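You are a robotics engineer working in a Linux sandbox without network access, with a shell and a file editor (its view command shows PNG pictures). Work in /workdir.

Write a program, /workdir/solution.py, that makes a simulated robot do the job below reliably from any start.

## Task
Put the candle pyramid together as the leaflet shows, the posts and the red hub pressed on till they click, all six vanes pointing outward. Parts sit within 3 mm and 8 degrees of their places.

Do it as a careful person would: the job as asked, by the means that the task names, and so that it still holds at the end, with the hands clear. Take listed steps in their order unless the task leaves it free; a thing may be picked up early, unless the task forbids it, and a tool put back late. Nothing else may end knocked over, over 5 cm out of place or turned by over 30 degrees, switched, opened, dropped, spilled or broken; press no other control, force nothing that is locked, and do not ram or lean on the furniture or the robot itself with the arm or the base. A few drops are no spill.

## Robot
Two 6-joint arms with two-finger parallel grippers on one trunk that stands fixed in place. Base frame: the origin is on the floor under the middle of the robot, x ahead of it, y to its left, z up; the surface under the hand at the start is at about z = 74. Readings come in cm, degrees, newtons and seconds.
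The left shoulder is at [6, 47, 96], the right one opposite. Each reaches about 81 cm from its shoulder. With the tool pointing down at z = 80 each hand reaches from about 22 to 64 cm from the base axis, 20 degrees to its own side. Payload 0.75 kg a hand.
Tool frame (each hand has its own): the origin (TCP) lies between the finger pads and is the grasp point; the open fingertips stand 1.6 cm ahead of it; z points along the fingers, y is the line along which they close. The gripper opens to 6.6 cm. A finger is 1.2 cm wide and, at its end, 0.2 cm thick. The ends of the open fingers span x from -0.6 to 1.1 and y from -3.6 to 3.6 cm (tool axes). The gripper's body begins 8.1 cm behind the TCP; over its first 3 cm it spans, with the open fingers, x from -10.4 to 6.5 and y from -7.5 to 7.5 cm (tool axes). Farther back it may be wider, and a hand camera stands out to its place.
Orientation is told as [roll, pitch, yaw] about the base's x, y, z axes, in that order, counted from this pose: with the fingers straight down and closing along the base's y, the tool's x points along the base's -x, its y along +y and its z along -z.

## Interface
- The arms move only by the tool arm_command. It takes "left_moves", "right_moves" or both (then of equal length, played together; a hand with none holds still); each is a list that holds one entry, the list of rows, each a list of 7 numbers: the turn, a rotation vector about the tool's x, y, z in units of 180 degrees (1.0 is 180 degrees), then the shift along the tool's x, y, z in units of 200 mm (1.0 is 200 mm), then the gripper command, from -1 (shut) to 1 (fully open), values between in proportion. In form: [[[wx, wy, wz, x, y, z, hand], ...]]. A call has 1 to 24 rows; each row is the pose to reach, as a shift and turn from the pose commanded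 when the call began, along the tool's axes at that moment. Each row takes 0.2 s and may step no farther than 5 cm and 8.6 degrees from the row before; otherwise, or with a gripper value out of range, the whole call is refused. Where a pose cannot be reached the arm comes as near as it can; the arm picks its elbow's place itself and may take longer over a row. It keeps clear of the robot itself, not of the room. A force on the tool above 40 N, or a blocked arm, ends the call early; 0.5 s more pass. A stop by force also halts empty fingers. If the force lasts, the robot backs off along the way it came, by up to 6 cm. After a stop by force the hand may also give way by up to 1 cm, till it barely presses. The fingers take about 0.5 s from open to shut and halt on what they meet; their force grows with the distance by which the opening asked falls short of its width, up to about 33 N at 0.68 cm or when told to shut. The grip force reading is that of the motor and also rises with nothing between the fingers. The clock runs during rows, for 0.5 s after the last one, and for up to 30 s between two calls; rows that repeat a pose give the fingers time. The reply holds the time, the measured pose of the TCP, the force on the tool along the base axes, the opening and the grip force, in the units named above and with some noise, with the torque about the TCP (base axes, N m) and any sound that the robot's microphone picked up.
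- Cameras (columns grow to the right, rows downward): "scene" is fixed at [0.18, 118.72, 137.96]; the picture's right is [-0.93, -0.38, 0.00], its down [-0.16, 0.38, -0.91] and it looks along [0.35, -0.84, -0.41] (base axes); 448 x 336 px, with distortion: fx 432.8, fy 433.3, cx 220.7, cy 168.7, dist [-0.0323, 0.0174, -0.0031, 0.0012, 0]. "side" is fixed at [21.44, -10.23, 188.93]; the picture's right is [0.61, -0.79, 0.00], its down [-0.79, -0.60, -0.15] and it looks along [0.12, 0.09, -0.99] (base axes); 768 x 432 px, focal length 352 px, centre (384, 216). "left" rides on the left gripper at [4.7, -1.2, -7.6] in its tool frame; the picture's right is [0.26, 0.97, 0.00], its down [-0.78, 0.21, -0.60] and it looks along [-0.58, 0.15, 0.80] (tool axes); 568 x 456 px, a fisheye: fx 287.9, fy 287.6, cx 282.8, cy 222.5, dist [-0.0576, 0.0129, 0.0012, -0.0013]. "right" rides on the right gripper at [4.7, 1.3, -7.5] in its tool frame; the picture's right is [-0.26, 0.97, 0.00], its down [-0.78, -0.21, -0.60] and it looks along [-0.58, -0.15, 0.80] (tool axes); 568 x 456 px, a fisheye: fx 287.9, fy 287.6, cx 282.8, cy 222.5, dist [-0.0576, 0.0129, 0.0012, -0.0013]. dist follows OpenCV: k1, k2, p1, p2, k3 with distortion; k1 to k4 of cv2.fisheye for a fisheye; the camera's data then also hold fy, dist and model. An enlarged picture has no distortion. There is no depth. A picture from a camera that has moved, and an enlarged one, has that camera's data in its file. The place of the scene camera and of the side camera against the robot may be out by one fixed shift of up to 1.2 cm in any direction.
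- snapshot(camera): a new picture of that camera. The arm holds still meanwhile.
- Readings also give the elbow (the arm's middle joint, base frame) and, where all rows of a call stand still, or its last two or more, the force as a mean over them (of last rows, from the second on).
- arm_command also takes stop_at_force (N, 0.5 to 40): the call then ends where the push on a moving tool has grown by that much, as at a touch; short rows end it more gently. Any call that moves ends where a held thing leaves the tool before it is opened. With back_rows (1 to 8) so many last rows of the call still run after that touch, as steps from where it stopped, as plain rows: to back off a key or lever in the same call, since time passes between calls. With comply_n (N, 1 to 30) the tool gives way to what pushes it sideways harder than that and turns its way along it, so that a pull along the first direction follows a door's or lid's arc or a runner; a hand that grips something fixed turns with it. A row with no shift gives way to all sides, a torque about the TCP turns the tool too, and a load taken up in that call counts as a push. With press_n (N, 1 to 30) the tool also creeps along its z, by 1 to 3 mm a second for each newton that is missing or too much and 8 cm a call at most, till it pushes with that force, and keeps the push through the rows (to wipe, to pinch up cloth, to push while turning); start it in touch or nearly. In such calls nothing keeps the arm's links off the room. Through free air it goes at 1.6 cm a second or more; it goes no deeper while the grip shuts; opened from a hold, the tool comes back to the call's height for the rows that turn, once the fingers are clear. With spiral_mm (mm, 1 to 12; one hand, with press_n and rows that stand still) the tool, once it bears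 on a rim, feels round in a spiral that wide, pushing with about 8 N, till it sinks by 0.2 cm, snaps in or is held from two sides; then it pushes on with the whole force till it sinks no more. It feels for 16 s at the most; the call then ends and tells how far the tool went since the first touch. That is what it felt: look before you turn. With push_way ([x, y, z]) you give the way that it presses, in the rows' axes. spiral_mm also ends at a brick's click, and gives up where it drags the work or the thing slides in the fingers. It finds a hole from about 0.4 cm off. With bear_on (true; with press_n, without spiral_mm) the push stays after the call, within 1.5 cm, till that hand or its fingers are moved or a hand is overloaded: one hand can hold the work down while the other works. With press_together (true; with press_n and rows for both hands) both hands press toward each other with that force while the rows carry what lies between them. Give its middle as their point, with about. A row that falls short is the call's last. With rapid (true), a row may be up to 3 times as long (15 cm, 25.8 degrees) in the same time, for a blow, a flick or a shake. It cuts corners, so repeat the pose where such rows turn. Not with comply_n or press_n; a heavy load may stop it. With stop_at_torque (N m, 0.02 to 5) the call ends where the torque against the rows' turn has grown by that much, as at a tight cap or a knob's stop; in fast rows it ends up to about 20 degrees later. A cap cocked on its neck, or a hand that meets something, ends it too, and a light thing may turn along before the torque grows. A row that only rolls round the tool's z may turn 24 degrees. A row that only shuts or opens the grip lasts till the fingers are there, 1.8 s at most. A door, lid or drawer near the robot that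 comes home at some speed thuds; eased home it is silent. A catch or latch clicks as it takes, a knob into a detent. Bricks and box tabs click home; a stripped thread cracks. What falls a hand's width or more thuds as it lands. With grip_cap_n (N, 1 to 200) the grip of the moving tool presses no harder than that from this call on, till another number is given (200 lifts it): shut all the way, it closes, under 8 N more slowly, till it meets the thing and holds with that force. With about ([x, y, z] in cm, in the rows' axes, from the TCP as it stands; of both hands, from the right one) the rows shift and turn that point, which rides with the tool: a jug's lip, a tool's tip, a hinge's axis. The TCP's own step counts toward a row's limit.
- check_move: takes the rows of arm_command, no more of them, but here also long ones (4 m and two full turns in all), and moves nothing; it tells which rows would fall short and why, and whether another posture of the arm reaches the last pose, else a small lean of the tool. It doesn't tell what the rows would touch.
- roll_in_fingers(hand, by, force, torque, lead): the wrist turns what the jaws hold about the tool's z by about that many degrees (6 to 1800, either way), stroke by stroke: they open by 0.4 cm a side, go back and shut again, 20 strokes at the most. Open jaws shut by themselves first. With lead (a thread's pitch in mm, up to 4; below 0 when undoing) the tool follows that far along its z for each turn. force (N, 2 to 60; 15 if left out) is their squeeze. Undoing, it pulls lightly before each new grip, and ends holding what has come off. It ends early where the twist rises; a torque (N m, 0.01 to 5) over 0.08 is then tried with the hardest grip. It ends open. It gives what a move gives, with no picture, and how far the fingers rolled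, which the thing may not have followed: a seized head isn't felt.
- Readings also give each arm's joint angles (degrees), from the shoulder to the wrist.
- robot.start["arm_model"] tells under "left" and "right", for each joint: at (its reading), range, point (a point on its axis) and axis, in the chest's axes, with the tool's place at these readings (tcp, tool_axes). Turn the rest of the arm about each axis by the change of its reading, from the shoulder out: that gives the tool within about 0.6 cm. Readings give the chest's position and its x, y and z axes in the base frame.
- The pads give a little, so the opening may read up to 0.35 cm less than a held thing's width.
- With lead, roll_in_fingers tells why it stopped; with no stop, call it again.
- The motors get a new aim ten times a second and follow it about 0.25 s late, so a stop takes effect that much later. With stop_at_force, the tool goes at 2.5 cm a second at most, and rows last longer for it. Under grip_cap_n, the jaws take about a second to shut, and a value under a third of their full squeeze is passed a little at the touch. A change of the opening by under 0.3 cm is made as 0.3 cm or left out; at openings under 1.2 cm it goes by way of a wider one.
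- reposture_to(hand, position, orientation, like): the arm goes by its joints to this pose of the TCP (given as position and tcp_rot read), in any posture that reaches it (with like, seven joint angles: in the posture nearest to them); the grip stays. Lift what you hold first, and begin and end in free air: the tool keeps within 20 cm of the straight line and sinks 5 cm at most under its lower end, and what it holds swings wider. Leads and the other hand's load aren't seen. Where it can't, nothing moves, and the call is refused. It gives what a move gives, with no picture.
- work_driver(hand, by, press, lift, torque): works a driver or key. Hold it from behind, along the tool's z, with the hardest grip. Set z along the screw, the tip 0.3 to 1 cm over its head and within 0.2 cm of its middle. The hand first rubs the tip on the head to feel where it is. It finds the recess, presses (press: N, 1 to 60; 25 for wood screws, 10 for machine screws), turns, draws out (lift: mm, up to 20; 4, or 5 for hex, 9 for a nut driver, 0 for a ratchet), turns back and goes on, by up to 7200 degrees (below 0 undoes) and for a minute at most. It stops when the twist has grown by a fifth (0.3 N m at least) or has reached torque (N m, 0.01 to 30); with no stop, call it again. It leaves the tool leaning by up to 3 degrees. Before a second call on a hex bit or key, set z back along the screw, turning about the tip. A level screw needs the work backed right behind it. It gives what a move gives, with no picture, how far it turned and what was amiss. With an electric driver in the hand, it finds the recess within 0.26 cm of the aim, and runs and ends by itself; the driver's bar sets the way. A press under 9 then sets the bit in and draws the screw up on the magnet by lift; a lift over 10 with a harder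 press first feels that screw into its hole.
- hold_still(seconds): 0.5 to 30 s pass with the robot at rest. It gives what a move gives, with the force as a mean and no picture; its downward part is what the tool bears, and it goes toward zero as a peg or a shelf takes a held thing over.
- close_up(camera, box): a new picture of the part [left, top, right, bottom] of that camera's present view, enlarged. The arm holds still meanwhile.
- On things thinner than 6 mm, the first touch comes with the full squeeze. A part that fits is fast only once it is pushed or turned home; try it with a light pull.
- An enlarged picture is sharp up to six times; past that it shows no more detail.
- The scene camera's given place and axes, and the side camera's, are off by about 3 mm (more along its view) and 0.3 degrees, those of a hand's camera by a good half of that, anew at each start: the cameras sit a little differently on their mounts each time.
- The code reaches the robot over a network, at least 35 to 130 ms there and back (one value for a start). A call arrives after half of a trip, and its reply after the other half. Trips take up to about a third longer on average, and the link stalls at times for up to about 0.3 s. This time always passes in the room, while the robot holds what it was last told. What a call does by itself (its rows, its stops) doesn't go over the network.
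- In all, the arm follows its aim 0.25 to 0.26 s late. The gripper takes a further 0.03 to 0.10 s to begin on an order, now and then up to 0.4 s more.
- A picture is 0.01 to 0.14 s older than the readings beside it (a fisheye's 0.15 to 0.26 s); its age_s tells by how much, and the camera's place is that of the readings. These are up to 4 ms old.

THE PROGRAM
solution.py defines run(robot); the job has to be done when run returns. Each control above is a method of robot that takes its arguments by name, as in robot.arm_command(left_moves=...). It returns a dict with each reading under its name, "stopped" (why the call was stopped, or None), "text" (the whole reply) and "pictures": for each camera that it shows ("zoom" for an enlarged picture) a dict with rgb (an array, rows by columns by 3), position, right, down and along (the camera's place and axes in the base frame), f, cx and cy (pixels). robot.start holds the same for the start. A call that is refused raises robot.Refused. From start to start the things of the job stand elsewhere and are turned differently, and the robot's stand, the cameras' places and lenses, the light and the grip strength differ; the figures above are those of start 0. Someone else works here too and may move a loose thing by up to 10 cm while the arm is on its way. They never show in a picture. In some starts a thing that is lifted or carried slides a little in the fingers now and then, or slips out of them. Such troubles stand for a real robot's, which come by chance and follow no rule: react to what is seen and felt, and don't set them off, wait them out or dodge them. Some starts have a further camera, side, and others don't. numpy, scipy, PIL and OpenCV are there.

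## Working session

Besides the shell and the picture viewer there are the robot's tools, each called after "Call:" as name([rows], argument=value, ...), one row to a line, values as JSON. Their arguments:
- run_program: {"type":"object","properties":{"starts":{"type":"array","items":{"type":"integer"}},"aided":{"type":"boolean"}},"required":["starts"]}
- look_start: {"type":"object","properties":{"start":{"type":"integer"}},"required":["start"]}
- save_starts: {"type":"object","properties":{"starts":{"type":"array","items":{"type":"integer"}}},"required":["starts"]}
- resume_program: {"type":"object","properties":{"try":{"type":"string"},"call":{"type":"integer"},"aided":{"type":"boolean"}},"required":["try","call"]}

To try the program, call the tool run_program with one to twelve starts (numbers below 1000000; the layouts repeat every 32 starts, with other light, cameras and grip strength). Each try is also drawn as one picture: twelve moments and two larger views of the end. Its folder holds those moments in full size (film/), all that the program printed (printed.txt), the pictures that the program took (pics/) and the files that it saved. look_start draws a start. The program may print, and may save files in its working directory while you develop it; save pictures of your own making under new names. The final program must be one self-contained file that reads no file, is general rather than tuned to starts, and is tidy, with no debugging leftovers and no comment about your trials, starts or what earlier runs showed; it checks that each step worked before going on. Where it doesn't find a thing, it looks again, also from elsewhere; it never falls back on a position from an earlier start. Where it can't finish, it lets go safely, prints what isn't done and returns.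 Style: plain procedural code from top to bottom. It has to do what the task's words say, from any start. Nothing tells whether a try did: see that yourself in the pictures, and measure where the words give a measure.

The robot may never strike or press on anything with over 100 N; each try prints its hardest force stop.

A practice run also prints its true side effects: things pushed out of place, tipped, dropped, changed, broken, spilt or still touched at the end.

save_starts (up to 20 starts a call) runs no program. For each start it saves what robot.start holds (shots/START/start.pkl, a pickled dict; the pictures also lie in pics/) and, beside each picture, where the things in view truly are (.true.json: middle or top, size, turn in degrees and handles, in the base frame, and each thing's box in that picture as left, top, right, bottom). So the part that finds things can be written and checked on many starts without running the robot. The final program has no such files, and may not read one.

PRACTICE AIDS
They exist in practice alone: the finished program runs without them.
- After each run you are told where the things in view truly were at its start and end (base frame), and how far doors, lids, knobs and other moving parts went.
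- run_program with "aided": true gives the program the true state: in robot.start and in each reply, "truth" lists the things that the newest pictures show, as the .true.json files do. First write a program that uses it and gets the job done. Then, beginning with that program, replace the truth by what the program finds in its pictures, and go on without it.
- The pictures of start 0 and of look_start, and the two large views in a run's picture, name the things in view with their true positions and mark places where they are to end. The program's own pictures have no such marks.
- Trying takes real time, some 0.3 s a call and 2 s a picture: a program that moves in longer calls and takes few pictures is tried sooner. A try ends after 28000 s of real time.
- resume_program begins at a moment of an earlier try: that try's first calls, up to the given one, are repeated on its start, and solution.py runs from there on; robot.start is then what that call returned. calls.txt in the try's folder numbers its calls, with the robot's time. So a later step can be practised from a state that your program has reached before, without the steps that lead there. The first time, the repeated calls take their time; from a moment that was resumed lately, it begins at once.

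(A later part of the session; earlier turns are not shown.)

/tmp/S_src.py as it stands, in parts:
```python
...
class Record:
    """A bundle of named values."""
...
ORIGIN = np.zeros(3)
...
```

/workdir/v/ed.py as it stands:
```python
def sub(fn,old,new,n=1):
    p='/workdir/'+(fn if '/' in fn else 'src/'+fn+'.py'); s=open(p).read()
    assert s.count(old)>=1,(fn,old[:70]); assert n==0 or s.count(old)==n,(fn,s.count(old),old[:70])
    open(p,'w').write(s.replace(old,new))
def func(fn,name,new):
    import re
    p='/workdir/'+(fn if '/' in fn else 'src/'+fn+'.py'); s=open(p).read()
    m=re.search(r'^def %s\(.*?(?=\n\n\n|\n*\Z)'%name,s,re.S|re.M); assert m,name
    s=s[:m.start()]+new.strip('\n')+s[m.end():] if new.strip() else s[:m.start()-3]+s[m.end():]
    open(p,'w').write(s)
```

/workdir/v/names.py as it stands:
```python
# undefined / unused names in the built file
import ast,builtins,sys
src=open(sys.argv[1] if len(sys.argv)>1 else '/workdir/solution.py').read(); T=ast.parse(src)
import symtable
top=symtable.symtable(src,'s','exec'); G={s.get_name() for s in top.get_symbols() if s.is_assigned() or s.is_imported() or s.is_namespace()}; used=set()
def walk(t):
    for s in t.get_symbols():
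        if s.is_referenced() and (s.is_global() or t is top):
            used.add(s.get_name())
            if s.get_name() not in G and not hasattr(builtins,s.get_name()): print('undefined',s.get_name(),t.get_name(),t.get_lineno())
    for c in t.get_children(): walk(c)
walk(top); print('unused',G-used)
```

```bash
cd /workdir; cat /tmp/e.py; wc -l src/*.py; head -30 src/l_place.py
```

```text
from ed import *
sub('d_parts','"hub": Record(parent="turntable", seats=ring(0, SHAFT_RING, 1), depth=1.1)','"hub": Record(parent="base", seats=ring(0, 0.4 + SHAFT_RING, 1), depth=1.1)')
sub('d_parts',"# In the leaflet's order: what each part sits on, its seats there, and how deep it goes in.","# In the leaflet's order: the part by which the seats are found, the seats on it, and how deep a part goes in.")
func('i_see','guess_for','''
def guess_for(world, views, part, slack, shapes=STEADY):
    """A part in its believed pose, with those that stand on it."""
    standing = [p for p in world.parts if p.parent is part]
    S = joined(SHAPES[part.kind], *[placed(shapes[p.kind], p.seat) for p in standing])
    axes = part.holder.pose[:3, :3] if part.holder else np.eye(3)
    others = blockers(world, views, [part] + standing)
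    return guess(S, pose_of(part), slack, MIDDLES[part.kind], others, axes, not is_loose(part))
''')
sub('i_see','def refit(world, views, part, slack, search=0.0, widest=0):','def refit(world, views, part, slack, search=0.0, widest=0, shapes=STEADY):')
sub('i_see','best = fit(views, [guess_for(world, views, part, slack)])','best = fit(views, [guess_for(world, views, part, slack, shapes)])')
sub('i_see',"# A seated vane's blade has play, so its head alone tells how the hub stands.","# A seated vane's blade has play, so from near by its head alone tells how the hub stands.")
sub('i_see','''    """Takes over a part's pose as seen; a seated part moves or turns what it sits on."""''','''    """Takes over a part's pose as seen; a seated part moves the base along."""''')
sub('i_see','turn_in_mind(world, part, turn_of(inv(old) @ T)[2])','turn_in_mind(part, turn_of(inv(old) @ T)[2] * (part.kind in SYMMETRY))')
func('i_see','turn_in_mind','''
def turn_in_mind(part, by):
    if part.kind == "base":
        part.pose = part.pose @ spin(by * EZ)
    else:
        part.seat = part.seat @ spin(by * EZ)
''')
sub('h2_ways','turn_in_mind(world, carrier,','turn_in_mind(carrier,',2)
sub('h2_ways','''    for by in [0] + [30, -30, 60, -60, 90, -90, 120, -120, 150, -150, 180] * (kind in ("tree", "vane")):''','''    can_turn = kind == "tree" or kind == "vane" and bool(riders(world, carrier))
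    for by in [0] + [30, -30, 60, -60, 90, -90, 120, -120, 150, -150, 180] * can_turn:''')
func('l_place','landmark','''
def carrier_of(world, kind):
    return first_of(world, STEPS[kind].parent)
''')
func('l_place','seat_pose','')
sub('l_place','landmark(world,','carrier_of(world,',0)
sub('l_place','seat_pose(world, part.kind, seat, below.pose)','below.pose @ seat',2)
sub('l_place','apply(seat_pose(world, part.kind, seat), around_tip), 15 if part.kind == "hub" else 28, shown=[part])','points, 15 if part.kind == "hub" else 28, shown=[part])')
sub('l_place','''    return watch(world, arm, points, 15''','''    points = apply(pose_of(carrier_of(world, part.kind)) @ seat, around_tip)
    return watch(world, arm, points, 15''')
sub('l_place','''    part.seat = way.seat @ spin(turn_of(inv(seat_pose(world, kind, way.seat)) @ goal)[2] * (kind in ROUND) * EZ)
    part.parent, part.holder, arm.load = first_of(world, STEPS[kind].parent), None, None
''','''    part.parent, part.holder, arm.load = carrier_of(world, kind), None, None
    part.seat = way.seat @ spin(turn_of(inv(pose_of(part.parent) @ way.seat) @ goal)[2] * (kind in ROUND) * EZ)
''')
# carrier_of belongs with the kit
func('l_place','carrier_of','')
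sub('d_parts','def is_loose(part):','def carrier_of(world, kind):\n    return first_of(world, STEPS[kind].parent)\n\n\ndef is_loose(part):')
sub('h2_ways','first_of(world, STEPS[kind].parent)','carrier_of(world, kind)')
sub('o_mend','first_of(world, STEPS[part.kind].parent)','carrier_of(world, part.kind)')
sub('p_job','first_of(world, STEPS[kind].parent)','carrier_of(world, kind)')
sub('p_job','first_of(world, STEPS[holding[0].load.kind].parent)','carrier_of(world, holding[0].load.kind)')
func('l_place','see_amiss','''
def see_amiss(world, part, seat, arms):
    """Sees how a part lies in its seat, since under load the hand is not where it reads.

    Returns its pose, how far its tip is off, less what a wrong depth in the picture explains, and its lean;
    or GONE if the seat is plain to see and the part is not; or None if the pictures tell nothing."""
    mark, tip, verdict = carrier_of(world, part.kind), tip_of(part.kind), None
    for arm in arms[::-1]:
        views = [look_at_seat(world, arm, part)]
        below = refit(world, views, mark, (3, 3, 6, 1, 1, 1), 2.0, 30 * (mark.kind != "base" and not part.holder))
        if below.score > 0.45 and not part.holder:
            believe(world, mark, below.pose)
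        above = refit(world, views, part, HOLD_SLACK if part.holder is arm else (5, 5, 5, 0.6, 0.6, 0.6), 1.2)
        if below.sure and above.sure:
            goal = motion_of(part.kind, above.pose, below.pose @ seat) @ above.pose
            off, sight = apply(above.pose, tip) - apply(goal, tip), unit(goal[:3, 3] - views[0].pose[:3, 3])
            height = off[2] - sight[2] * (off[:2] @ sight[:2]) / (sight[:2] @ sight[:2] + 0.3)
            return Record(pose=above.pose, aside=off * [1, 1, 0], height=height, lean=norm(turn_of(inv(goal) @ above.pose)))
        if below.score > 0.45 and above.count > 40:
            verdict = GONE
    return verdict
''')
sub('l_place','putting a part in\n\n','putting a part in\n\nGONE = Record(aside=ORIGIN, height=np.inf, lean=np.inf)\n\n\n')
func('l_place','sits_well','''
def sits_well(world, part, arms):
    """Looks at a part that was put in, if need be from elsewhere. One that is seen not to be home counts as loose again."""
    sights = []
    for arm in [None] + free_arms(world, pose_of(part)[:3, 3]):
        if arm is None or watch_seat(world, arm, part, part.seat):
            sights += filter(None, [see_amiss(world, part, part.seat, [arm] if arm else arms)])
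            if any(is_home(part.kind, norm(seen.aside), seen.height, seen.lean) for seen in sights):
                return True
    if sights:
        poses = [seen.pose for seen in sights if seen is not GONE]
        for rider in riders(world, part)[::-1]:
            rider.pose, rider.parent, rider.lost = pose_of(rider), None, True
        part.pose, part.parent, part.lost = poses[-1] if poses else pose_of(part), None, not poses
    return not sights
''')
sub('l_place','''    rotor = part if part.kind == "base" else first_of(world, "turntable")
    room, still = room_of(world), room_of(world, [rotor] + riders(world, rotor))
    spots = [s @ t for s in (ring(8.8, 0, 3, 60) if part.kind == "base" else [np.eye(4)]) for t in spins(part.kind)]
''','''    room, still = room_of(world), room_of(world, [part] + riders(world, part))
    spots = {"base": [cup @ T for cup in ring(8.8, 0, 3, 60) for T in spins("base")], "turntable": spins("turntable"),
             "hub": [vane.seat for vane in riders(world, part)]}[part.kind]
''')
func('l_place','swing','''
def swing(world, part, by):
    """Turns the base, the turntable or the hub by that much, or by as much of it as one stroke allows.

    The hub is driven by a blade between the open fingers: a grip would press the shaft against the crown."""
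    slack = 9 * np.sign(by) * (part.kind == "hub")
    ways = [way_round(world, part, stroke + slack) for stroke in {by, *np.clip(by, [-70, -45, -25], [70, 45, 25])}]
    way = min(ways, key=lambda w: w.cost - abs(getattr(w, "by", 0)) / 12)
    if np.isinf(way.cost):
        return False
    arm = way.arm
    if reach_for(world, arm, part, way.grasp, way.q) is None:
        return False
    if not slack:
        set_fingers(arm, 0, 5)
    path = arc_path(arm, part, arm.q, way.by)
    turned_round = arm.opening > EMPTY and path is not None and not follow(arm, path, 1.2, free=False)
    if turned_round:
        turn_in_mind(part, way.by - slack)
    let_go(arm, 0 if slack else 1.4)
    if part.kind == "base":
        watch(world, arm, apply(part.pose, BASE_RIM), 60, (32, 38), [part])
    found = refit(world, [look_at(arm, part)], part, (1, 1, 8, 0.6, 0.6, 0.4), 4.0 if part.kind == "base" else 2.0, 60)
    part.lost = found.score < 0.4
    if not part.lost:
        believe(world, part, found.pose)
    return turned_round
''')
sub('k_do','def let_go(arm):','def let_go(arm, wider=1.4):')
sub('k_do','open_span(max(arm.opening, 0.3), 1.4)','open_span(max(arm.opening, 0.3), wider)')
sub('k_do','''        goal = motion_of(part.kind, start, found.pose) @ T
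''','''        goal = (found.pose @ inv(start) if riders(world, part) else motion_of(part.kind, start, found.pose)) @ T
''')
sub('h_plan','''           "hub": upright_pinches([(3.95, 1.3, 0, 1.1)], LEANS[:9]),
''','''           "hub": askew(pinches(BLADE_SPOT, EY, -EZ, range(-60, 76, 15), 2.9, 0, 0.2), BLADE_SPOT, (-20, 20)),
''')
sub('h_plan','HANDLES = {','BLADE_SPOT = np.array([3.8, 0, 1.18])\nHANDLES = {')
func('h_plan','askew','''
def askew(grasps, point, angles, axis=EX):
    """The grasps, and the same turned about an axis of the part, or with None about the tool's x.

    The fingers set the part right as they shut."""
    return grasps + [Record(**{**vars(g), "cost": g.cost + 0.2 + (a / 35) ** 2, "width": g.width + abs(a) / 35,
                               "pose": nudged(g.pose, np.r_[a * (g.pose[:3, 0] if axis is None else axis), ORIGIN], point)})
                     for g in grasps for a in angles]
''')
sub('h_plan','1.6 * EZ, (-15, 15), EY)','1.6 * EZ, (-26, -13, 13, 26), None)')
sub('o_mend','''(4, 4, 6, 0.5, 0.5, 0.4), 0, 180 * carries * (part is not base))''','''(4, 4, 6, 0.5, 0.5, 0.4), 0, 180 * carries * (part is not base), SHAPES)''')
# the rotor may have turned unseen
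func('g_room','room_for','''
def room_for(world, arm):
    other = other_arm(world, arm)
    return room_of(world, [arm.load], [arm_cloud(other, other.q, other.opening)])


def sweep_of_vanes(world):
    """Where the seated vanes may be if the rotor has turned unseen."""
    hub = first_of(world, "hub")
    return [Record(cloud=apply(pose_of(hub), SWEEP).astype(np.float32), table=0)] if hub and riders(world, hub) else []
''')
sub('g_room','STAND = ','SWEEP = np.array([polar(r, a, z) for r in np.arange(5, 11.7, 1.1) for a in range(0, 360, 6) for z in (2.58 - r / 10, 2.58 + r / 10)])\nSTAND = ')
sub('g_room','''    rooms = [room_for(world, arm)] + [Record(cloud=STAND, table=world.table + world.unknown)] * int(world.unknown > 0)
''','''    rooms = [room_for(world, arm), *sweep_of_vanes(world)]
    rooms += [Record(cloud=STAND, table=world.table + world.unknown)] * int(world.unknown > 0)
''')
sub('j_act','''        if cost < best and min(arm_gap(r, arm, q[k], FULL_OPENING, arm.load) for r in (room, ahead)) > 2.4:''','''        if cost < best and all(arm_gap(r, arm, q[k], FULL_OPENING, arm.load) > 2.4 for r in rooms):''')
sub('j_act','''    best, goal = np.inf, None
''','''    best, goal, rooms = np.inf, None, [room, ahead, *sweep_of_vanes(world)]
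''')
sub('v/dev.py','''    world.spoiled={}
''','''    world.spoiled={}; h=first_of(world,'hub')
    if h.parent is not None and h.parent.kind=='turntable': h.seat=h.parent.seat@h.seat; h.parent=h.parent.parent
''')
sub('v/dev.py',"        if r is None: say('  d%d'%DBG.n,name[4:],'NOT SEEN',part.kind,sc)","        if r is None or r is GONE: say('  d%d'%DBG.n,name[4:],'NOT SEEN' if r is None else 'NOT SEEN GONE',part.kind,sc)")
    35 src/a2_paint.py
   152 src/a_geom.py
   148 src/b_shape.py
   166 src/c_fit.py
   125 src/d_parts.py
   274 src/e_move.py
    45 src/f_calib.py
   154 src/g_room.py
   151 src/h2_ways.py
   121 src/h_plan.py
   174 src/i2_find.py
   115 src/i_see.py
    83 src/j_act.py
   112 src/k_do.py
   242 src/l_place.py
   155 src/n_survey.py
   130 src/o_mend.py
   108 src/p_job.py
  2490 total


# ---------------------------------------------------------- putting a part i


def look_at_seat(world, arm, part):
    return look(arm, np.vstack([corners_of(carrier_of(world, part.kind)),
                                apply(pose_of(part), [ORIGIN, 1.5 * MIDDLES[part.kind]])]), 20)


def see_seat(world, part, seat, arms, widest):
    """Sees a held part and its seat together. Returns the pose that it is to take as its hand reckons, or None."""
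    mark, slack = carrier_of(world, part.kind), (0.8, 0.8, 6, 0.5, 0.5, 0.4)
    views = [look_at_seat(world, arm, part) for arm in arms]
    fits = (refit(world, [view], mark, slack, 2.0, widest * (mark.kind != "base")) for view in views[::-1])
    found = next((found for found in fits if found.sure), None)
    if not found:
        mark.lost = True
        return None
    believe(world, mark, found.pose)
    below, above = guess_for(world, views, mark, slack), guess_for(world, views, part, HOLD_SLACK)
    fit(views, [below, above], view_slack=(1, 1, 1, 0.3, 0.3, 0.3))
    if above.score < 0.2:
        return None
    part.grip = inv(part.holder.pose) @ above.pose
    return motion_of(part.kind, above.pose, below.pose @ seat) @ above.pose


def see_amiss(world, part, seat, arms):
    """Sees how a part lies in its seat, since under load the hand is not where it reads.
```

```bash
cd /workdir; cat ed.py; cat build.py; cat devv.py | head -80
```

```text
import glob,sys
def source(upto="zzz"):
    fs=sorted(glob.glob('/workdir/src/*.py'),key=lambda f:f.split('/')[-1].split('_')[0])
    return ''.join(open(f).read() for f in fs if f.split('/')[-1]<upto)
def load(upto='zzz'):
    import types
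    m=types.ModuleType('S'); src=source(upto); open('/tmp/S_src.py','w').write(src)
    exec(compile(src,'/tmp/S_src.py','exec'),m.__dict__); sys.modules['S']=m; return m
if __name__=='__main__':
    src=source()
    for f in sys.argv[1:]: src+='\n\n'+open(f).read()
    open('/workdir/solution.py','w').write(src); print(len(src.splitlines()),'lines')
import sys; sys.path.insert(0,'/workdir')
import build; S=build.load()
from S import *
import pickle,time
np.set_printoptions(precision=2,suppress=True,linewidth=170)
def campose(p):
    R=np.stack([p['right'],p['down'],p['along']],1); u,_,v=np.linalg.svd(R); return frame(p['position'],u@v)
def draw(view,items,scale=1):
    im=np.clip(view.rgb,0,255).astype(np.uint8)[:,:,::-1].copy()
    if scale!=1: im=cv2.resize(im,None,fx=scale,fy=scale,interpolation=cv2.INTER_CUBIC)
    for it in items:
        E=seen_edges(view,it[0],it[1],most=2000)
        for p,k in zip(E.pixels,E.kinds):
            u,v=((p+0.5)*scale-0.5).round().astype(int); im[v,u]=it[2] if len(it)>2 else [(255,0,255),(255,255,0),(0,255,0)][k]
    return im
def grid(ims,cols,out='v/a.png',w=None):
    if w: ims=[cv2.resize(i,(w,int(i.shape[0]*w/i.shape[1])),interpolation=cv2.INTER_AREA) for i in ims]
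    h=max(i.shape[0] for i in ims); ww=max(i.shape[1] for i in ims)
    ims=[cv2.copyMakeBorder(i,0,h-i.shape[0],0,ww-i.shape[1],cv2.BORDER_CONSTANT) for i in ims]
    while len(ims)%cols: ims.append(np.zeros_like(ims[0]))
    cv2.imwrite('/workdir/'+out,np.vstack([np.hstack(ims[i:i+cols]) for i in range(0,len(ims),cols)]))
def refine_params(make,p,free,items,rounds=2,reach=4,slack=(20,20,20,5,5,5),sig=0.3):
    """items: list of [views, T]; Gauss-Newton on shape parameters and poses together"""
    p=dict(p); p0=dict(p)
    for it in range(rounds):
        M=make(**p); Ms=[make(**{**p,k:p[k]+1e-4}) for k in free]
        H=np.diag([1/(sig*(30 if k.startswith('deg') else 1))**2 for k in free]); g=H@np.array([p0[k]-p[k] for k in free]); sc=[]
        for item in items:
            views,T=item[:2]; sl=item[2] if len(item)>2 else slack
            r=fit(views,[guess(M,T,sl)],reaches=(reach,reach,3)); item[1]=T=r.pose; sc.append(r.score)
            A=np.zeros((len(free)+6,)*2); b=np.zeros(len(free)+6)
            for view in views:
                E=seen_edges(view,M,T,most=3000)
                if len(E.points)<6: continue
                off,st=match_edges(view,E,reach,False); eye=apply(inv(T),view.pose[:3,3])
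                J=pixel_jacobian(view,apply(T,E.points),E.normals,T[:3,3]); base=outline(M,eye); cols=[]
                for m in Ms:
                    o=outline(m,eye)
                    if len(o)!=len(base):
                        from scipy.spatial import cKDTree
                        d,i=cKDTree(o[:,:3]).query(E.points); P=np.where((d<2e-3)[:,None],o[i,:3],E.points)
                    else: P=o[E.index,:3]
                    cols.append(((project(view,apply(T,P))-E.pixels)*E.normals).sum(1)/1e-4)
                J=np.hstack([np.array(cols).T,J]); w=st/(1+(off/(reach/2))**2)**2/4
                A+=J.T@(J*w[:,None]); b+=J.T@(w*off)
            n=len(free); A[n:,n:]+=np.diag(1/np.array(sl,float)**2); K=A[:n,n:]@inv(A[n:,n:])
            H+=A[:n,:n]-K@A[n:,:n]; g+=b[:n]-K@b[n:]
        d=np.linalg.solve(H,g)
        for k,x in zip(free,d): p[k]+=x
    sd=np.sqrt(np.diag(inv(H)))
    print('score %.2f min %.2f'%(np.mean(sc),min(sc)),' '.join('%s=%.3f(%.3f)'%(k,p[k],s) for k,s in zip(free,sd)))
    return p
def loadw(path):
    class U(pickle.Unpickler):
        def find_class(s,m,n): return Record if n=='Namespace' else super().find_class(m,n)
    return U(open(path,'rb')).load()[0]cat: ed.py: No such file or directory
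```

```bash
cd /workdir; cat /tmp/ed.py; cat src/l_place.py; grep -n "" /tmp/e.py | sed -n 68,75p | cut -c1-120
```

```text
# ---------------------------------------------------------- putting a part i


def look_at_seat(world, arm, part):
    return look(arm, np.vstack([corners_of(carrier_of(world, part.kind)),
                                apply(pose_of(part), [ORIGIN, 1.5 * MIDDLES[part.kind]])]), 20)


def see_seat(world, part, seat, arms, widest):
    """Sees a held part and its seat together. Returns the pose that it is to take as its hand reckons, or None."""
    mark, slack = carrier_of(world, part.kind), (0.8, 0.8, 6, 0.5, 0.5, 0.4)
    views = [look_at_seat(world, arm, part) for arm in arms]
    fits = (refit(world, [view], mark, slack, 2.0, widest * (mark.kind != "base")) for view in views[::-1])
    found = next((found for found in fits if found.sure), None)
    if not found:
        mark.lost = True
        return None
    believe(world, mark, found.pose)
    below, above = guess_for(world, views, mark, slack), guess_for(world, views, part, HOLD_SLACK)
    fit(views, [below, above], view_slack=(1, 1, 1, 0.3, 0.3, 0.3))
    if above.score < 0.2:
        return None
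    part.grip = inv(part.holder.pose) @ above.pose
    return motion_of(part.kind, above.pose, below.pose @ seat) @ above.pose


def see_amiss(world, part, seat, arms):
    """Sees how a part lies in its seat, since under load the hand is not where it reads.

    Returns its pose, how far its tip is off, less what a wrong depth in the picture explains, and its lean;
    or GONE if the seat is plain to see and the part is not; or None if the pictures tell nothing."""
    mark, tip, verdict = carrier_of(world, part.kind), tip_of(part.kind), None
    for arm in arms[::-1]:
        views = [look_at_seat(world, arm, part)]
        below = refit(world, views, mark, (3, 3, 6, 1, 1, 1), 2.0, 30 * (mark.kind != "base" and not part.holder))
        if below.score > 0.45 and not part.holder:
            believe(world, mark, below.pose)
        above = refit(world, views, part, HOLD_SLACK if part.holder is arm else (5, 5, 5, 0.6, 0.6, 0.6), 1.2)
        if below.sure and above.sure:
            goal = motion_of(part.kind, above.pose, below.pose @ seat) @ above.pose
            off, sight = apply(above.pose, tip) - apply(goal, tip), unit(goal[:3, 3] - views[0].pose[:3, 3])
            height = off[2] - sight[2] * (off[:2] @ sight[:2]) / (sight[:2] @ sight[:2] + 0.3)
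            return Record(pose=above.pose, aside=off * [1, 1, 0], height=height, lean=norm(turn_of(inv(goal) @ above.pose)))
        if below.score > 0.45 and above.count > 40:
            verdict = GONE
    return verdict


def tip_of(kind):
    """The point of a part that enters first."""
    return -STEPS[kind].depth * EZ * (kind not in ("crown", "hub", "candle"))


def step_to(part, goal, height, free=True):
    """Steers the part's tip, or the crown's three holes, to a height over its place. Returns the most that is then amiss."""
    tips = np.array([seat[:3, 3] for seat in STEPS["post"].seats] if part.kind == "crown" else [tip_of(part.kind)])
    aims = apply(goal, tips + height * EZ)
    steer(part.holder, apply(pose_of(part), tips), aims - apply(pose_of(part), tips), free)
    miss = apply(pose_of(part), tips) - aims
    return Record(aside=norm(miss[:, :2], axis=1).max(), height=miss[:, 2].max())


def lower_in(part, goal):
    """Brings the tip close over its hole, and then half a centimetre into it.

    The crown only goes onto the points of its pins and slides down by itself: in the hand it would lever the posts out."""
    depth = STEPS[part.kind].depth
    for height in (depth + 0.5, depth + 0.25):
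        miss = step_to(part, goal, height)
    for _ in range(4):
        if miss.aside > (0.05 if part.kind in ("vane", "hub") else 0.08) or miss.height > 0.2:
            miss = step_to(part, goal, depth + 0.15)
    step_to(part, goal, depth - 0.15, False)
    if part.kind != "crown" and 0.05 < step_to(part, goal, depth - 0.55, False).height < 0.45:
        step_to(part, goal, depth - 0.8, False)


def has_entered(kind, seen):
    if kind == "crown":
        return norm(seen.aside) < 0.16 and seen.lean < 1.6
    return norm(seen.aside) < 0.8 and seen.height < STEPS[kind].depth - 0.35


def hover(part, goal, height, free=True):
    return glide(part.holder, goal @ frame(height * EZ) @ inv(part.grip), 0.7, free=free)


def watch_seat(world, arm, part, seat):
    """Takes a hand's camera to where it sees the part go in."""
    depth = STEPS[part.kind].depth
    around_tip = [polar(0.9, a, z) for a in (0, 120, 240) for z in (depth + 0.1, depth + 0.8)] + tip_of(part.kind)
    points = apply(pose_of(carrier_of(world, part.kind)) @ seat, around_tip)
    return watch(world, arm, points, 15 if part.kind == "hub" else 28, shown=[part])


def enter(world, part, seat, arms):
    """Tries till the part's tip is seen to be in its hole. Returns the pose that it is to take, or None."""
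    kind, depth = part.kind, STEPS[part.kind].depth
    for attempt in range(5):
        goal = see_seat(world, part, seat, arms, 180 if attempt == 0 else 10)
        if goal is not None and attempt == 0:
            goal = None if hover(part, goal, HOVER[kind]) else see_seat(world, part, seat, arms, 0)
        if goal is not None and kind == "crown":
            for height in np.arange(pose_of(part)[2, 3] - goal[2, 3] - 0.5, 2.3, -0.5):
                step_to(part, goal, height)
            goal = see_seat(world, part, seat, arms, 0)
        if goal is None:
            return None
        lower_in(part, goal)
        seen = see_amiss(world, part, seat, arms)
        if seen and has_entered(kind, seen):
            return goal
        if part.holder.opening < EMPTY or hover(part, goal, depth + 1.1, False):
            return None
    return None


def press_home(world, part, arm, arms):
    """Pushes harder and harder till something is heard.

    The hub is kept in the middle by sight: a shaft that leans on the crown would lever the posts out."""
    start, clicks, aside, point = arm.q, arm.clicks, np.zeros(3), arm.pose[:3, 3]
    foot, play = np.r_[pose_of(part)[:2, 3], point[2]] if part.kind in CLICKING else point, PLAY * (part.kind == "post")
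    for force in range(5, 30, 3):
        if push_down(arm, start, foot, force, play, aside) or arm.clicks != clicks or norm(arm.pose[:3, 3] - point) > 2.5:
            break
        seen = part.kind == "hub" and see_amiss(world, part, STEPS["hub"].seats[0], arms)
        if seen:
            aside = np.clip(aside - seen.aside, -1.0, 1.0)
    push_down(arm, np.where(play, start, arm.q), foot, 0)


def place(world, part, way):
    """Puts the held part in, presses it home, lets go and checks how it sits."""
    arm, kind = part.holder, part.kind
    make_way(world, arm, way.stance.q)
    above = (nearest_posture(arm, shifted(way.stance.pose, (HOVER[kind] + more) * EZ), way.stance.q) for more in (1.3, 0))
    if not go(world, arm, next(q for q in above if q is not None)):
        return False
    if kind == "post":
        set_fingers(arm, 0, 2)
    helper, clicks = other_arm(world, arm), arm.clicks
    arms = [arm, helper] if watch_seat(world, helper, part, way.seat) else [arm]
    goal = enter(world, part, way.seat, arms)
    if goal is None:
        if arm.pose[2, 3] < way.stance.pose[2, 3] + HOVER[kind]:
            glide(arm, shifted(arm.pose, HOVER[kind] * EZ), 0.7, free=False)
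        return False
    for height in (0.25, 0.05) if kind in CLICKING else () if kind == "crown" else (0.2, -0.05, -0.25):
        step_to(part, goal, height, False)
    for _ in range(2):
        if kind in CLICKING and arm.clicks <= clicks:
            press_home(world, part, arm, arms)
    part.pressed = int(arm.clicks > clicks)
    part.parent, part.holder, arm.load = carrier_of(world, kind), None, None
    part.seat = way.seat @ spin(turn_of(inv(pose_of(part.parent) @ way.seat) @ goal)[2] * (kind in ROUND) * EZ)
    let_go(arm)
    return part.pressed or sits_well(world, part, arms)


def is_home(kind, aside, height, lean):
    """Whether a part sits in its seat; one that has to click may still lack its last push."""
    return aside < 0.9 and height < (0.5 if kind in CLICKING else 0.27) and lean < 12


def sits_well(world, part, arms):
    """Looks at a part that was put in, if need be from elsewhere. One that is not home counts as loose again."""
    seen = None
    for arm in [None] + free_arms(world, pose_of(part)[:3, 3]):
        if arm is None or watch_seat(world, arm, part, part.seat):
            seen = see_amiss(world, part, part.seat, [arm] if arm else arms) or seen
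            if seen and is_home(part.kind, norm(seen.aside), seen.height, seen.lean):
                return True
    for rider in riders(world, part)[::-1]:
        rider.pose, rider.parent, rider.lost = pose_of(rider), None, True
    part.pose, part.parent, part.lost = seen.pose if seen else pose_of(part), None, not seen
    return False


# ------------------------------------------------- turning the rotor or the base

def arc(part, T, by):
    """The tool's poses as it turns a part about its upright axis."""
    return [nudged(T, np.r_[a * EZ, ORIGIN], pose_of(part)[:3, 3]) for a in np.linspace(0, by, int(abs(by) / 4) + 2)[1:]]


def arc_path(arm, part, q, by):
    path = [q]
    for T in arc(part, links(arm.shoulder, q)[2], by):
        path.append(nearest_posture(arm, T, path[-1]))
        if path[-1] is None or abs(path[-1] - path[-2]).max() > 20 or abs(path[-1][4]) < 10:
            return None
    return path[1:]


def way_round(world, part, by):
    """The hand and the grasp with which to turn a part."""
    rotor = part if part.kind == "base" else first_of(world, "turntable")
    room, still = room_of(world), room_of(world, [rotor] + riders(world, rotor))
    spots = [s @ t for s in (ring(8.8, 0, 3, 60) if part.kind == "base" else [np.eye(4)]) for t in spins(part.kind)]
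    grasps = [turned_grasp(g, spot) for g in HANDLES[part.kind] for spot in spots]
    starts = pose_of(part) @ np.array([g.pose for g in grasps])
    ends = nudged(np.eye(4), np.r_[by * EZ, ORIGIN], pose_of(part)[:3, 3]) @ starts
    best = Record(cost=np.inf)
    for arm in [arm for arm in world.arms.values() if not arm.load]:
        q, costs = easiest_postures(arm.shoulder, starts)
        costs = costs + easiest_postures(arm.shoulder, ends)[1] + [g.cost for g in grasps]
        for k in np.argsort(costs):
            if costs[k] >= best.cost:
                break
            span, path = open_span(grasps[k].width), arc_path(arm, part, q[k], by)
            if path and all(arm_gap(still, arm, step, span) > 0.8 for step in path[::2]):
                cost = costs[k] + stance_cost(room, arm, q[k], span, 0) + stance_cost(still, arm, path[-1], span, 0)
                if cost < best.cost:
                    best = Record(cost=cost, arm=arm, grasp=grasps[k], q=q[k], by=by)
    return best


def swing(world, part, by):
    """Turns the base, the turntable or the hub by that much, or by as much of it as one stroke allows."""
    ways = [way_round(world, part, stroke) for stroke in {by, *np.clip(by, [-70, -45, -25], [70, 45, 25])}]
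    way = min(ways, key=lambda w: w.cost - abs(getattr(w, "by", 0)) / 12)
    if np.isinf(way.cost):
        return False
    arm = way.arm
    if reach_for(world, arm, part, way.grasp, way.q) is None:
        return False
    set_fingers(arm, 0, 8, 5 if part.kind == "hub" else FULL_GRIP)
    path = arc_path(arm, part, arm.q, way.by)
    turned_round = arm.opening > EMPTY and path is not None and not follow(arm, path, 1.5, free=False)
    if turned_round:
        turn_in_mind(world, part, way.by)
    let_go(arm)
    if part.kind == "base":
        watch(world, arm, apply(part.pose, BASE_RIM), 60, (32, 38), [part])
    found = refit(world, [look_at(arm, part)], part, (1, 1, 8, 0.6, 0.6, 0.4), 4.0 if part.kind == "base" else 2.0, 60)
    part.lost = found.score < 0.4
    if not part.lost:
        believe(world, part, found.pose)
    return turned_round
68:        if below.score > 0.45 and above.count > 40:
69:            verdict = GONE
70:    return verdict
71:''')
72:sub('l_place','putting a part in\n\n','putting a part in\n\nGONE = Record(aside=ORIGIN, height=np.inf, lean=np.inf)\n
73:func('l_place','sits_well','''
74:def sits_well(world, part, arms):
75:    """Looks at a part that was put in, if need be from elsewhere. One that is seen not to be home counts as loose agcat: /tmp/ed.py: No such file or directory
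```

```bash
cd /workdir; python3 - <<'E'
L=open('/tmp/e.py').read().split('\n')
open('/tmp/e2.py','w').write('\n'.join([L[0],"sub('l_place','putting a part i\\n\\n\\n','putting a part in\\n\\nGONE = Record(aside=ORIGIN, height=np.inf, lean=np.inf)\\n\\n\\n')"]+L[72:]))
E
./py /tmp/e2.py; python3 build.py v/dev.py; python3 v/names.py; cat src/n_survey.py
```

```text
2655 lines
undefined patch restore 2571
unused {'MEETING_SPOTS', 'on_level', 'run'}


# ------------------------------------------------------------ looking over the table

TABLE_SPOTS = np.array([(x, y, 76) for x in range(26, 81, 6) for y in range(-54, 49, 6)], float)
# Till the leaflet is found, it may stand anywhere behind this.
FAR_WALL = cloud_of([box_corners((64, 66), (-120, 60), (92, 108))], 1.5)
BASE_RIM = np.array([polar(11, bearing) for bearing in range(0, 360, 30)])


def new_world(robot):
    return Record(robot=robot, arms={side: new_arm(robot, side) for side in ("left", "right")}, parts=[], fixtures=FAR_WALL,
                  table=TABLE_HEIGHT, unknown=0, chance=np.random.default_rng(0), tuning=np.zeros(24), spoiled={})


def missing(world, kind):
    """How many parts of the kind are unknown or lost."""
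    return len(STEPS[kind].seats) - sum(part.kind == kind and not (part.lost and is_loose(part)) for part in world.parts)


def lookouts(world, arm, points, count, distances, ways):
    """Postures from which the camera sees the points from new sides; ways lists from where they were seen."""
    chance, room = world.chance, room_for(world, arm)
    room.table += world.unknown
    turns = np.array([tool_turn(*angles) for angles in chance.uniform((-15, -180, -45), (55, 180, 45), (5000, 3))])
    sights = turns @ SIGHT
    eyes = chance.choice(points, len(turns)) - sights * chance.uniform(*distances, (len(turns), 1))
    poses = np.array([frame(eye - R @ arm.mount[:3, 3], R) for eye, R in zip(eyes, turns)])
    q, strain = easiest_postures(arm.shoulder, poses)
    easy = (strain < 1.5) & (poses[:, 2, 3] > room.table + 3) & (eyes[:, 0] > 20)
    q, eyes, sights = q[easy], eyes[easy], sights[easy]
    toward, nearness = unit(points - eyes[:, None]), distances[0] / norm(points - eyes[:, None], axis=2)
    worth = ((toward * sights[:, None]).sum(2) > 0.93) * np.minimum(1.4 * nearness, 1) ** 2
    chosen, usable = [], np.ones(len(q), bool)
    while len(chosen) < count and usable.any():
        novelty = np.min([norm(toward - way, axis=2) for way in ways] + [np.full(worth.shape, 0.6)], 0)
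        seen = sum(way.any(1) for way in ways)
        k = np.argmax(usable * (0.01 + (worth * novelty / (1 + seen) ** 1.5).sum(1)))
        usable[k] = False
        if arm_gap(room, arm, q[k], FULL_OPENING, arm.load) > 2.4:
            chosen.append(q[k])
            ways.append(toward[k] * (worth[k] > 0)[:, None])
    return chosen


def tour(world, arm, points, count, distances, ways, framed=None):
    """Takes pictures of the points from many sides, keeping above the height that a missing part may have."""
    world.unknown = max([np.ptp(SOLIDS[kind].corners, axis=0).max() + 1.5 for kind in STEPS if missing(world, kind)], default=0)
    if not other_arm(world, arm).load:
        park(world, other_arm(world, arm))
    stops, views = lookouts(world, arm, points, count, distances, ways), []
    while stops:
        q = stops.pop(np.argmin([travel(arm, arm.q, stop) for stop in stops]))
        if go(world, arm, q, None if arm.load else FULL_OPENING):
            views.append(look(arm, framed))
            mask_fingers(views[-1])
    world.unknown = 0
    return views


def balance_white(arm, views):
    """Takes the colour cast out of a camera's pictures, by the mat."""
    pixels = np.hstack([view.rgb[::6, ::6] * view.gains for view in views])
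    colour = np.median(pixels[likeness(tones(pixels), PAINT_TABLE[PAINTS.index("mat")]) > 0.5], 0)
    gains = np.clip(np.nan_to_num(MAT_COLOUR * colour[1] / colour, nan=1), 0.9, 1.1).astype(np.float32)
    arm.gains = arm.gains * gains
    for view in views:
        view.gains = arm.gains


def spot_base(views):
    """Where a brown disc of the base's size lies, or None."""
    brown = paint_field(views, TABLE_HEIGHT)[PAINTS.index("brown"), round(BASE_TOP / LAYER)]
    radius = norm(np.mgrid[-55:56, -55:56], axis=0) * CELL
    disc, beside = radius < 10, (radius > 13) & (radius < 16)
    fitting = cv2.filter2D(brown.copy(), -1, disc / disc.sum() - beside / beside.sum())
    cell = np.array(np.unravel_index(fitting.argmax(), fitting.shape))
    return frame([*(FIELD_CORNER + CELL * cell), TABLE_HEIGHT + BASE_TOP]) if fitting.max() > 0.4 else None


def tune_by_base(world, views, base):
    """Calibrates the arms by the views that show the base. Returns its pose, or None if too few do."""
    S, slack = SHAPES["base"], (4, 4, 6, 2, 2, 2)
    shares = [in_sight(view, project(view, apply(base, BASE_RIM))).mean() for view in views]
    showing = [views[k] for k in np.argsort(shares)[::-1] if shares[k] > 0.4]
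    bearings = [bearing_of(best_spin([view], S, fit([view], [guess(S, slide(view, S, base, 6), slack)]).pose, (), 60)[:3, 0])
                for view in showing[:7]]
    base = base @ spin(min(bearings, key=lambda b: abs(wrap(np.subtract(bearings, b), 120)).sum(), default=0) * EZ)
    for reach in (6, 2):
        fits = [(view, fit([view], [guess(S, slide(view, S, base, reach), slack)])) for view in showing]
        sightings = [sighting(view, found) for view, found in fits if found.score > 0.45]
        if any(sum(s.arm is arm for s in sightings) < 4 for arm in world.arms.values()):
            return None
        base = calibrate(world, sightings, base)
        for view in views:
            locate(view)
    return base


def note_fixtures(world, views, field):
    """Finds the mat, the leaflet and the racks. The bench to the right of the mat holds someone else's things."""
    world.mat = mat_of(field)
    for kind in ("leaflet", *RACKS):
        world.parts += [new_part(kind, found.pose) for found in find(world, views, field, kind, LYING[kind][0])]
    front, right = world.mat[0]
    bench = np.array([(x, right - beyond, world.table + z) for x in (front, 85)
                      for beyond, z in ((5.8, 0), (5.8, 3), (8.3, 8), (30, 8), (30, 0))])
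    world.fixtures = np.vstack([cloud_of([bench], 0.8)] + [FAR_WALL] * (first_of(world, "leaflet") is None))


def refit_racks(world, views):
    """Once it is known what lies on a rack, its size and its ends show better."""
    for rack in [part for part in world.parts if part.kind in RACKS]:
        starts, known = [rack.pose @ frame(shift * EX) for shift in (-3, -1.5, 0, 1.5, 3)], [p for p in world.parts if p is not rack]
        fits = {kind: best_fit(world, views, kind, starts, known) for kind in RACKS}
        rack.kind = max(fits, key=lambda kind: fits[kind].score)
        rack.pose = fits[rack.kind].pose


def take_stock(world, views):
    """Adds the things that the views show and that are not yet known. Returns whether all are known."""
    field = paint_field(views, world.table)
    if len(world.parts) == 1:
        note_fixtures(world, views, field)
    for kind in STEPS:
        lost = [part for part in world.parts if part.kind == kind and part.lost and is_loose(part)]
        for found in find(world, views, field, kind, missing(world, kind)) if missing(world, kind) else []:
            if lost:
                lost.sort(key=lambda part: norm(part.pose[:3, 3] - found.pose[:3, 3]))
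                part = lost.pop(0)
                part.pose, part.lost = found.pose, False
            else:
                world.parts.append(new_part(kind, found.pose))
    return not any(missing(world, kind) for kind in STEPS)


def survey(world):
    """Looks over the table, calibrates by the base, and finds the parts. Returns whether the base was found."""
    views, ways = [], []
    for _ in range(3):
        for arm in world.arms.values():
            new = tour(world, arm, TABLE_SPOTS, 12, (30, 44), ways)
            if new:
                balance_white(arm, new)
            views += new
        base = None if world.parts else spot_base(views)
        if base is not None:
            for arm in list(world.arms.values())[::-1]:
                views += tour(world, arm, base[None, :3, 3], 5, (28, 50), [], apply(base, BASE_RIM))
            base = tune_by_base(world, views, base)
            world.parts = [] if base is None else [new_part("base", base)]
        if world.parts and take_stock(world, views):
            break
    refit_racks(world, views)
    return bool(world.parts)
```

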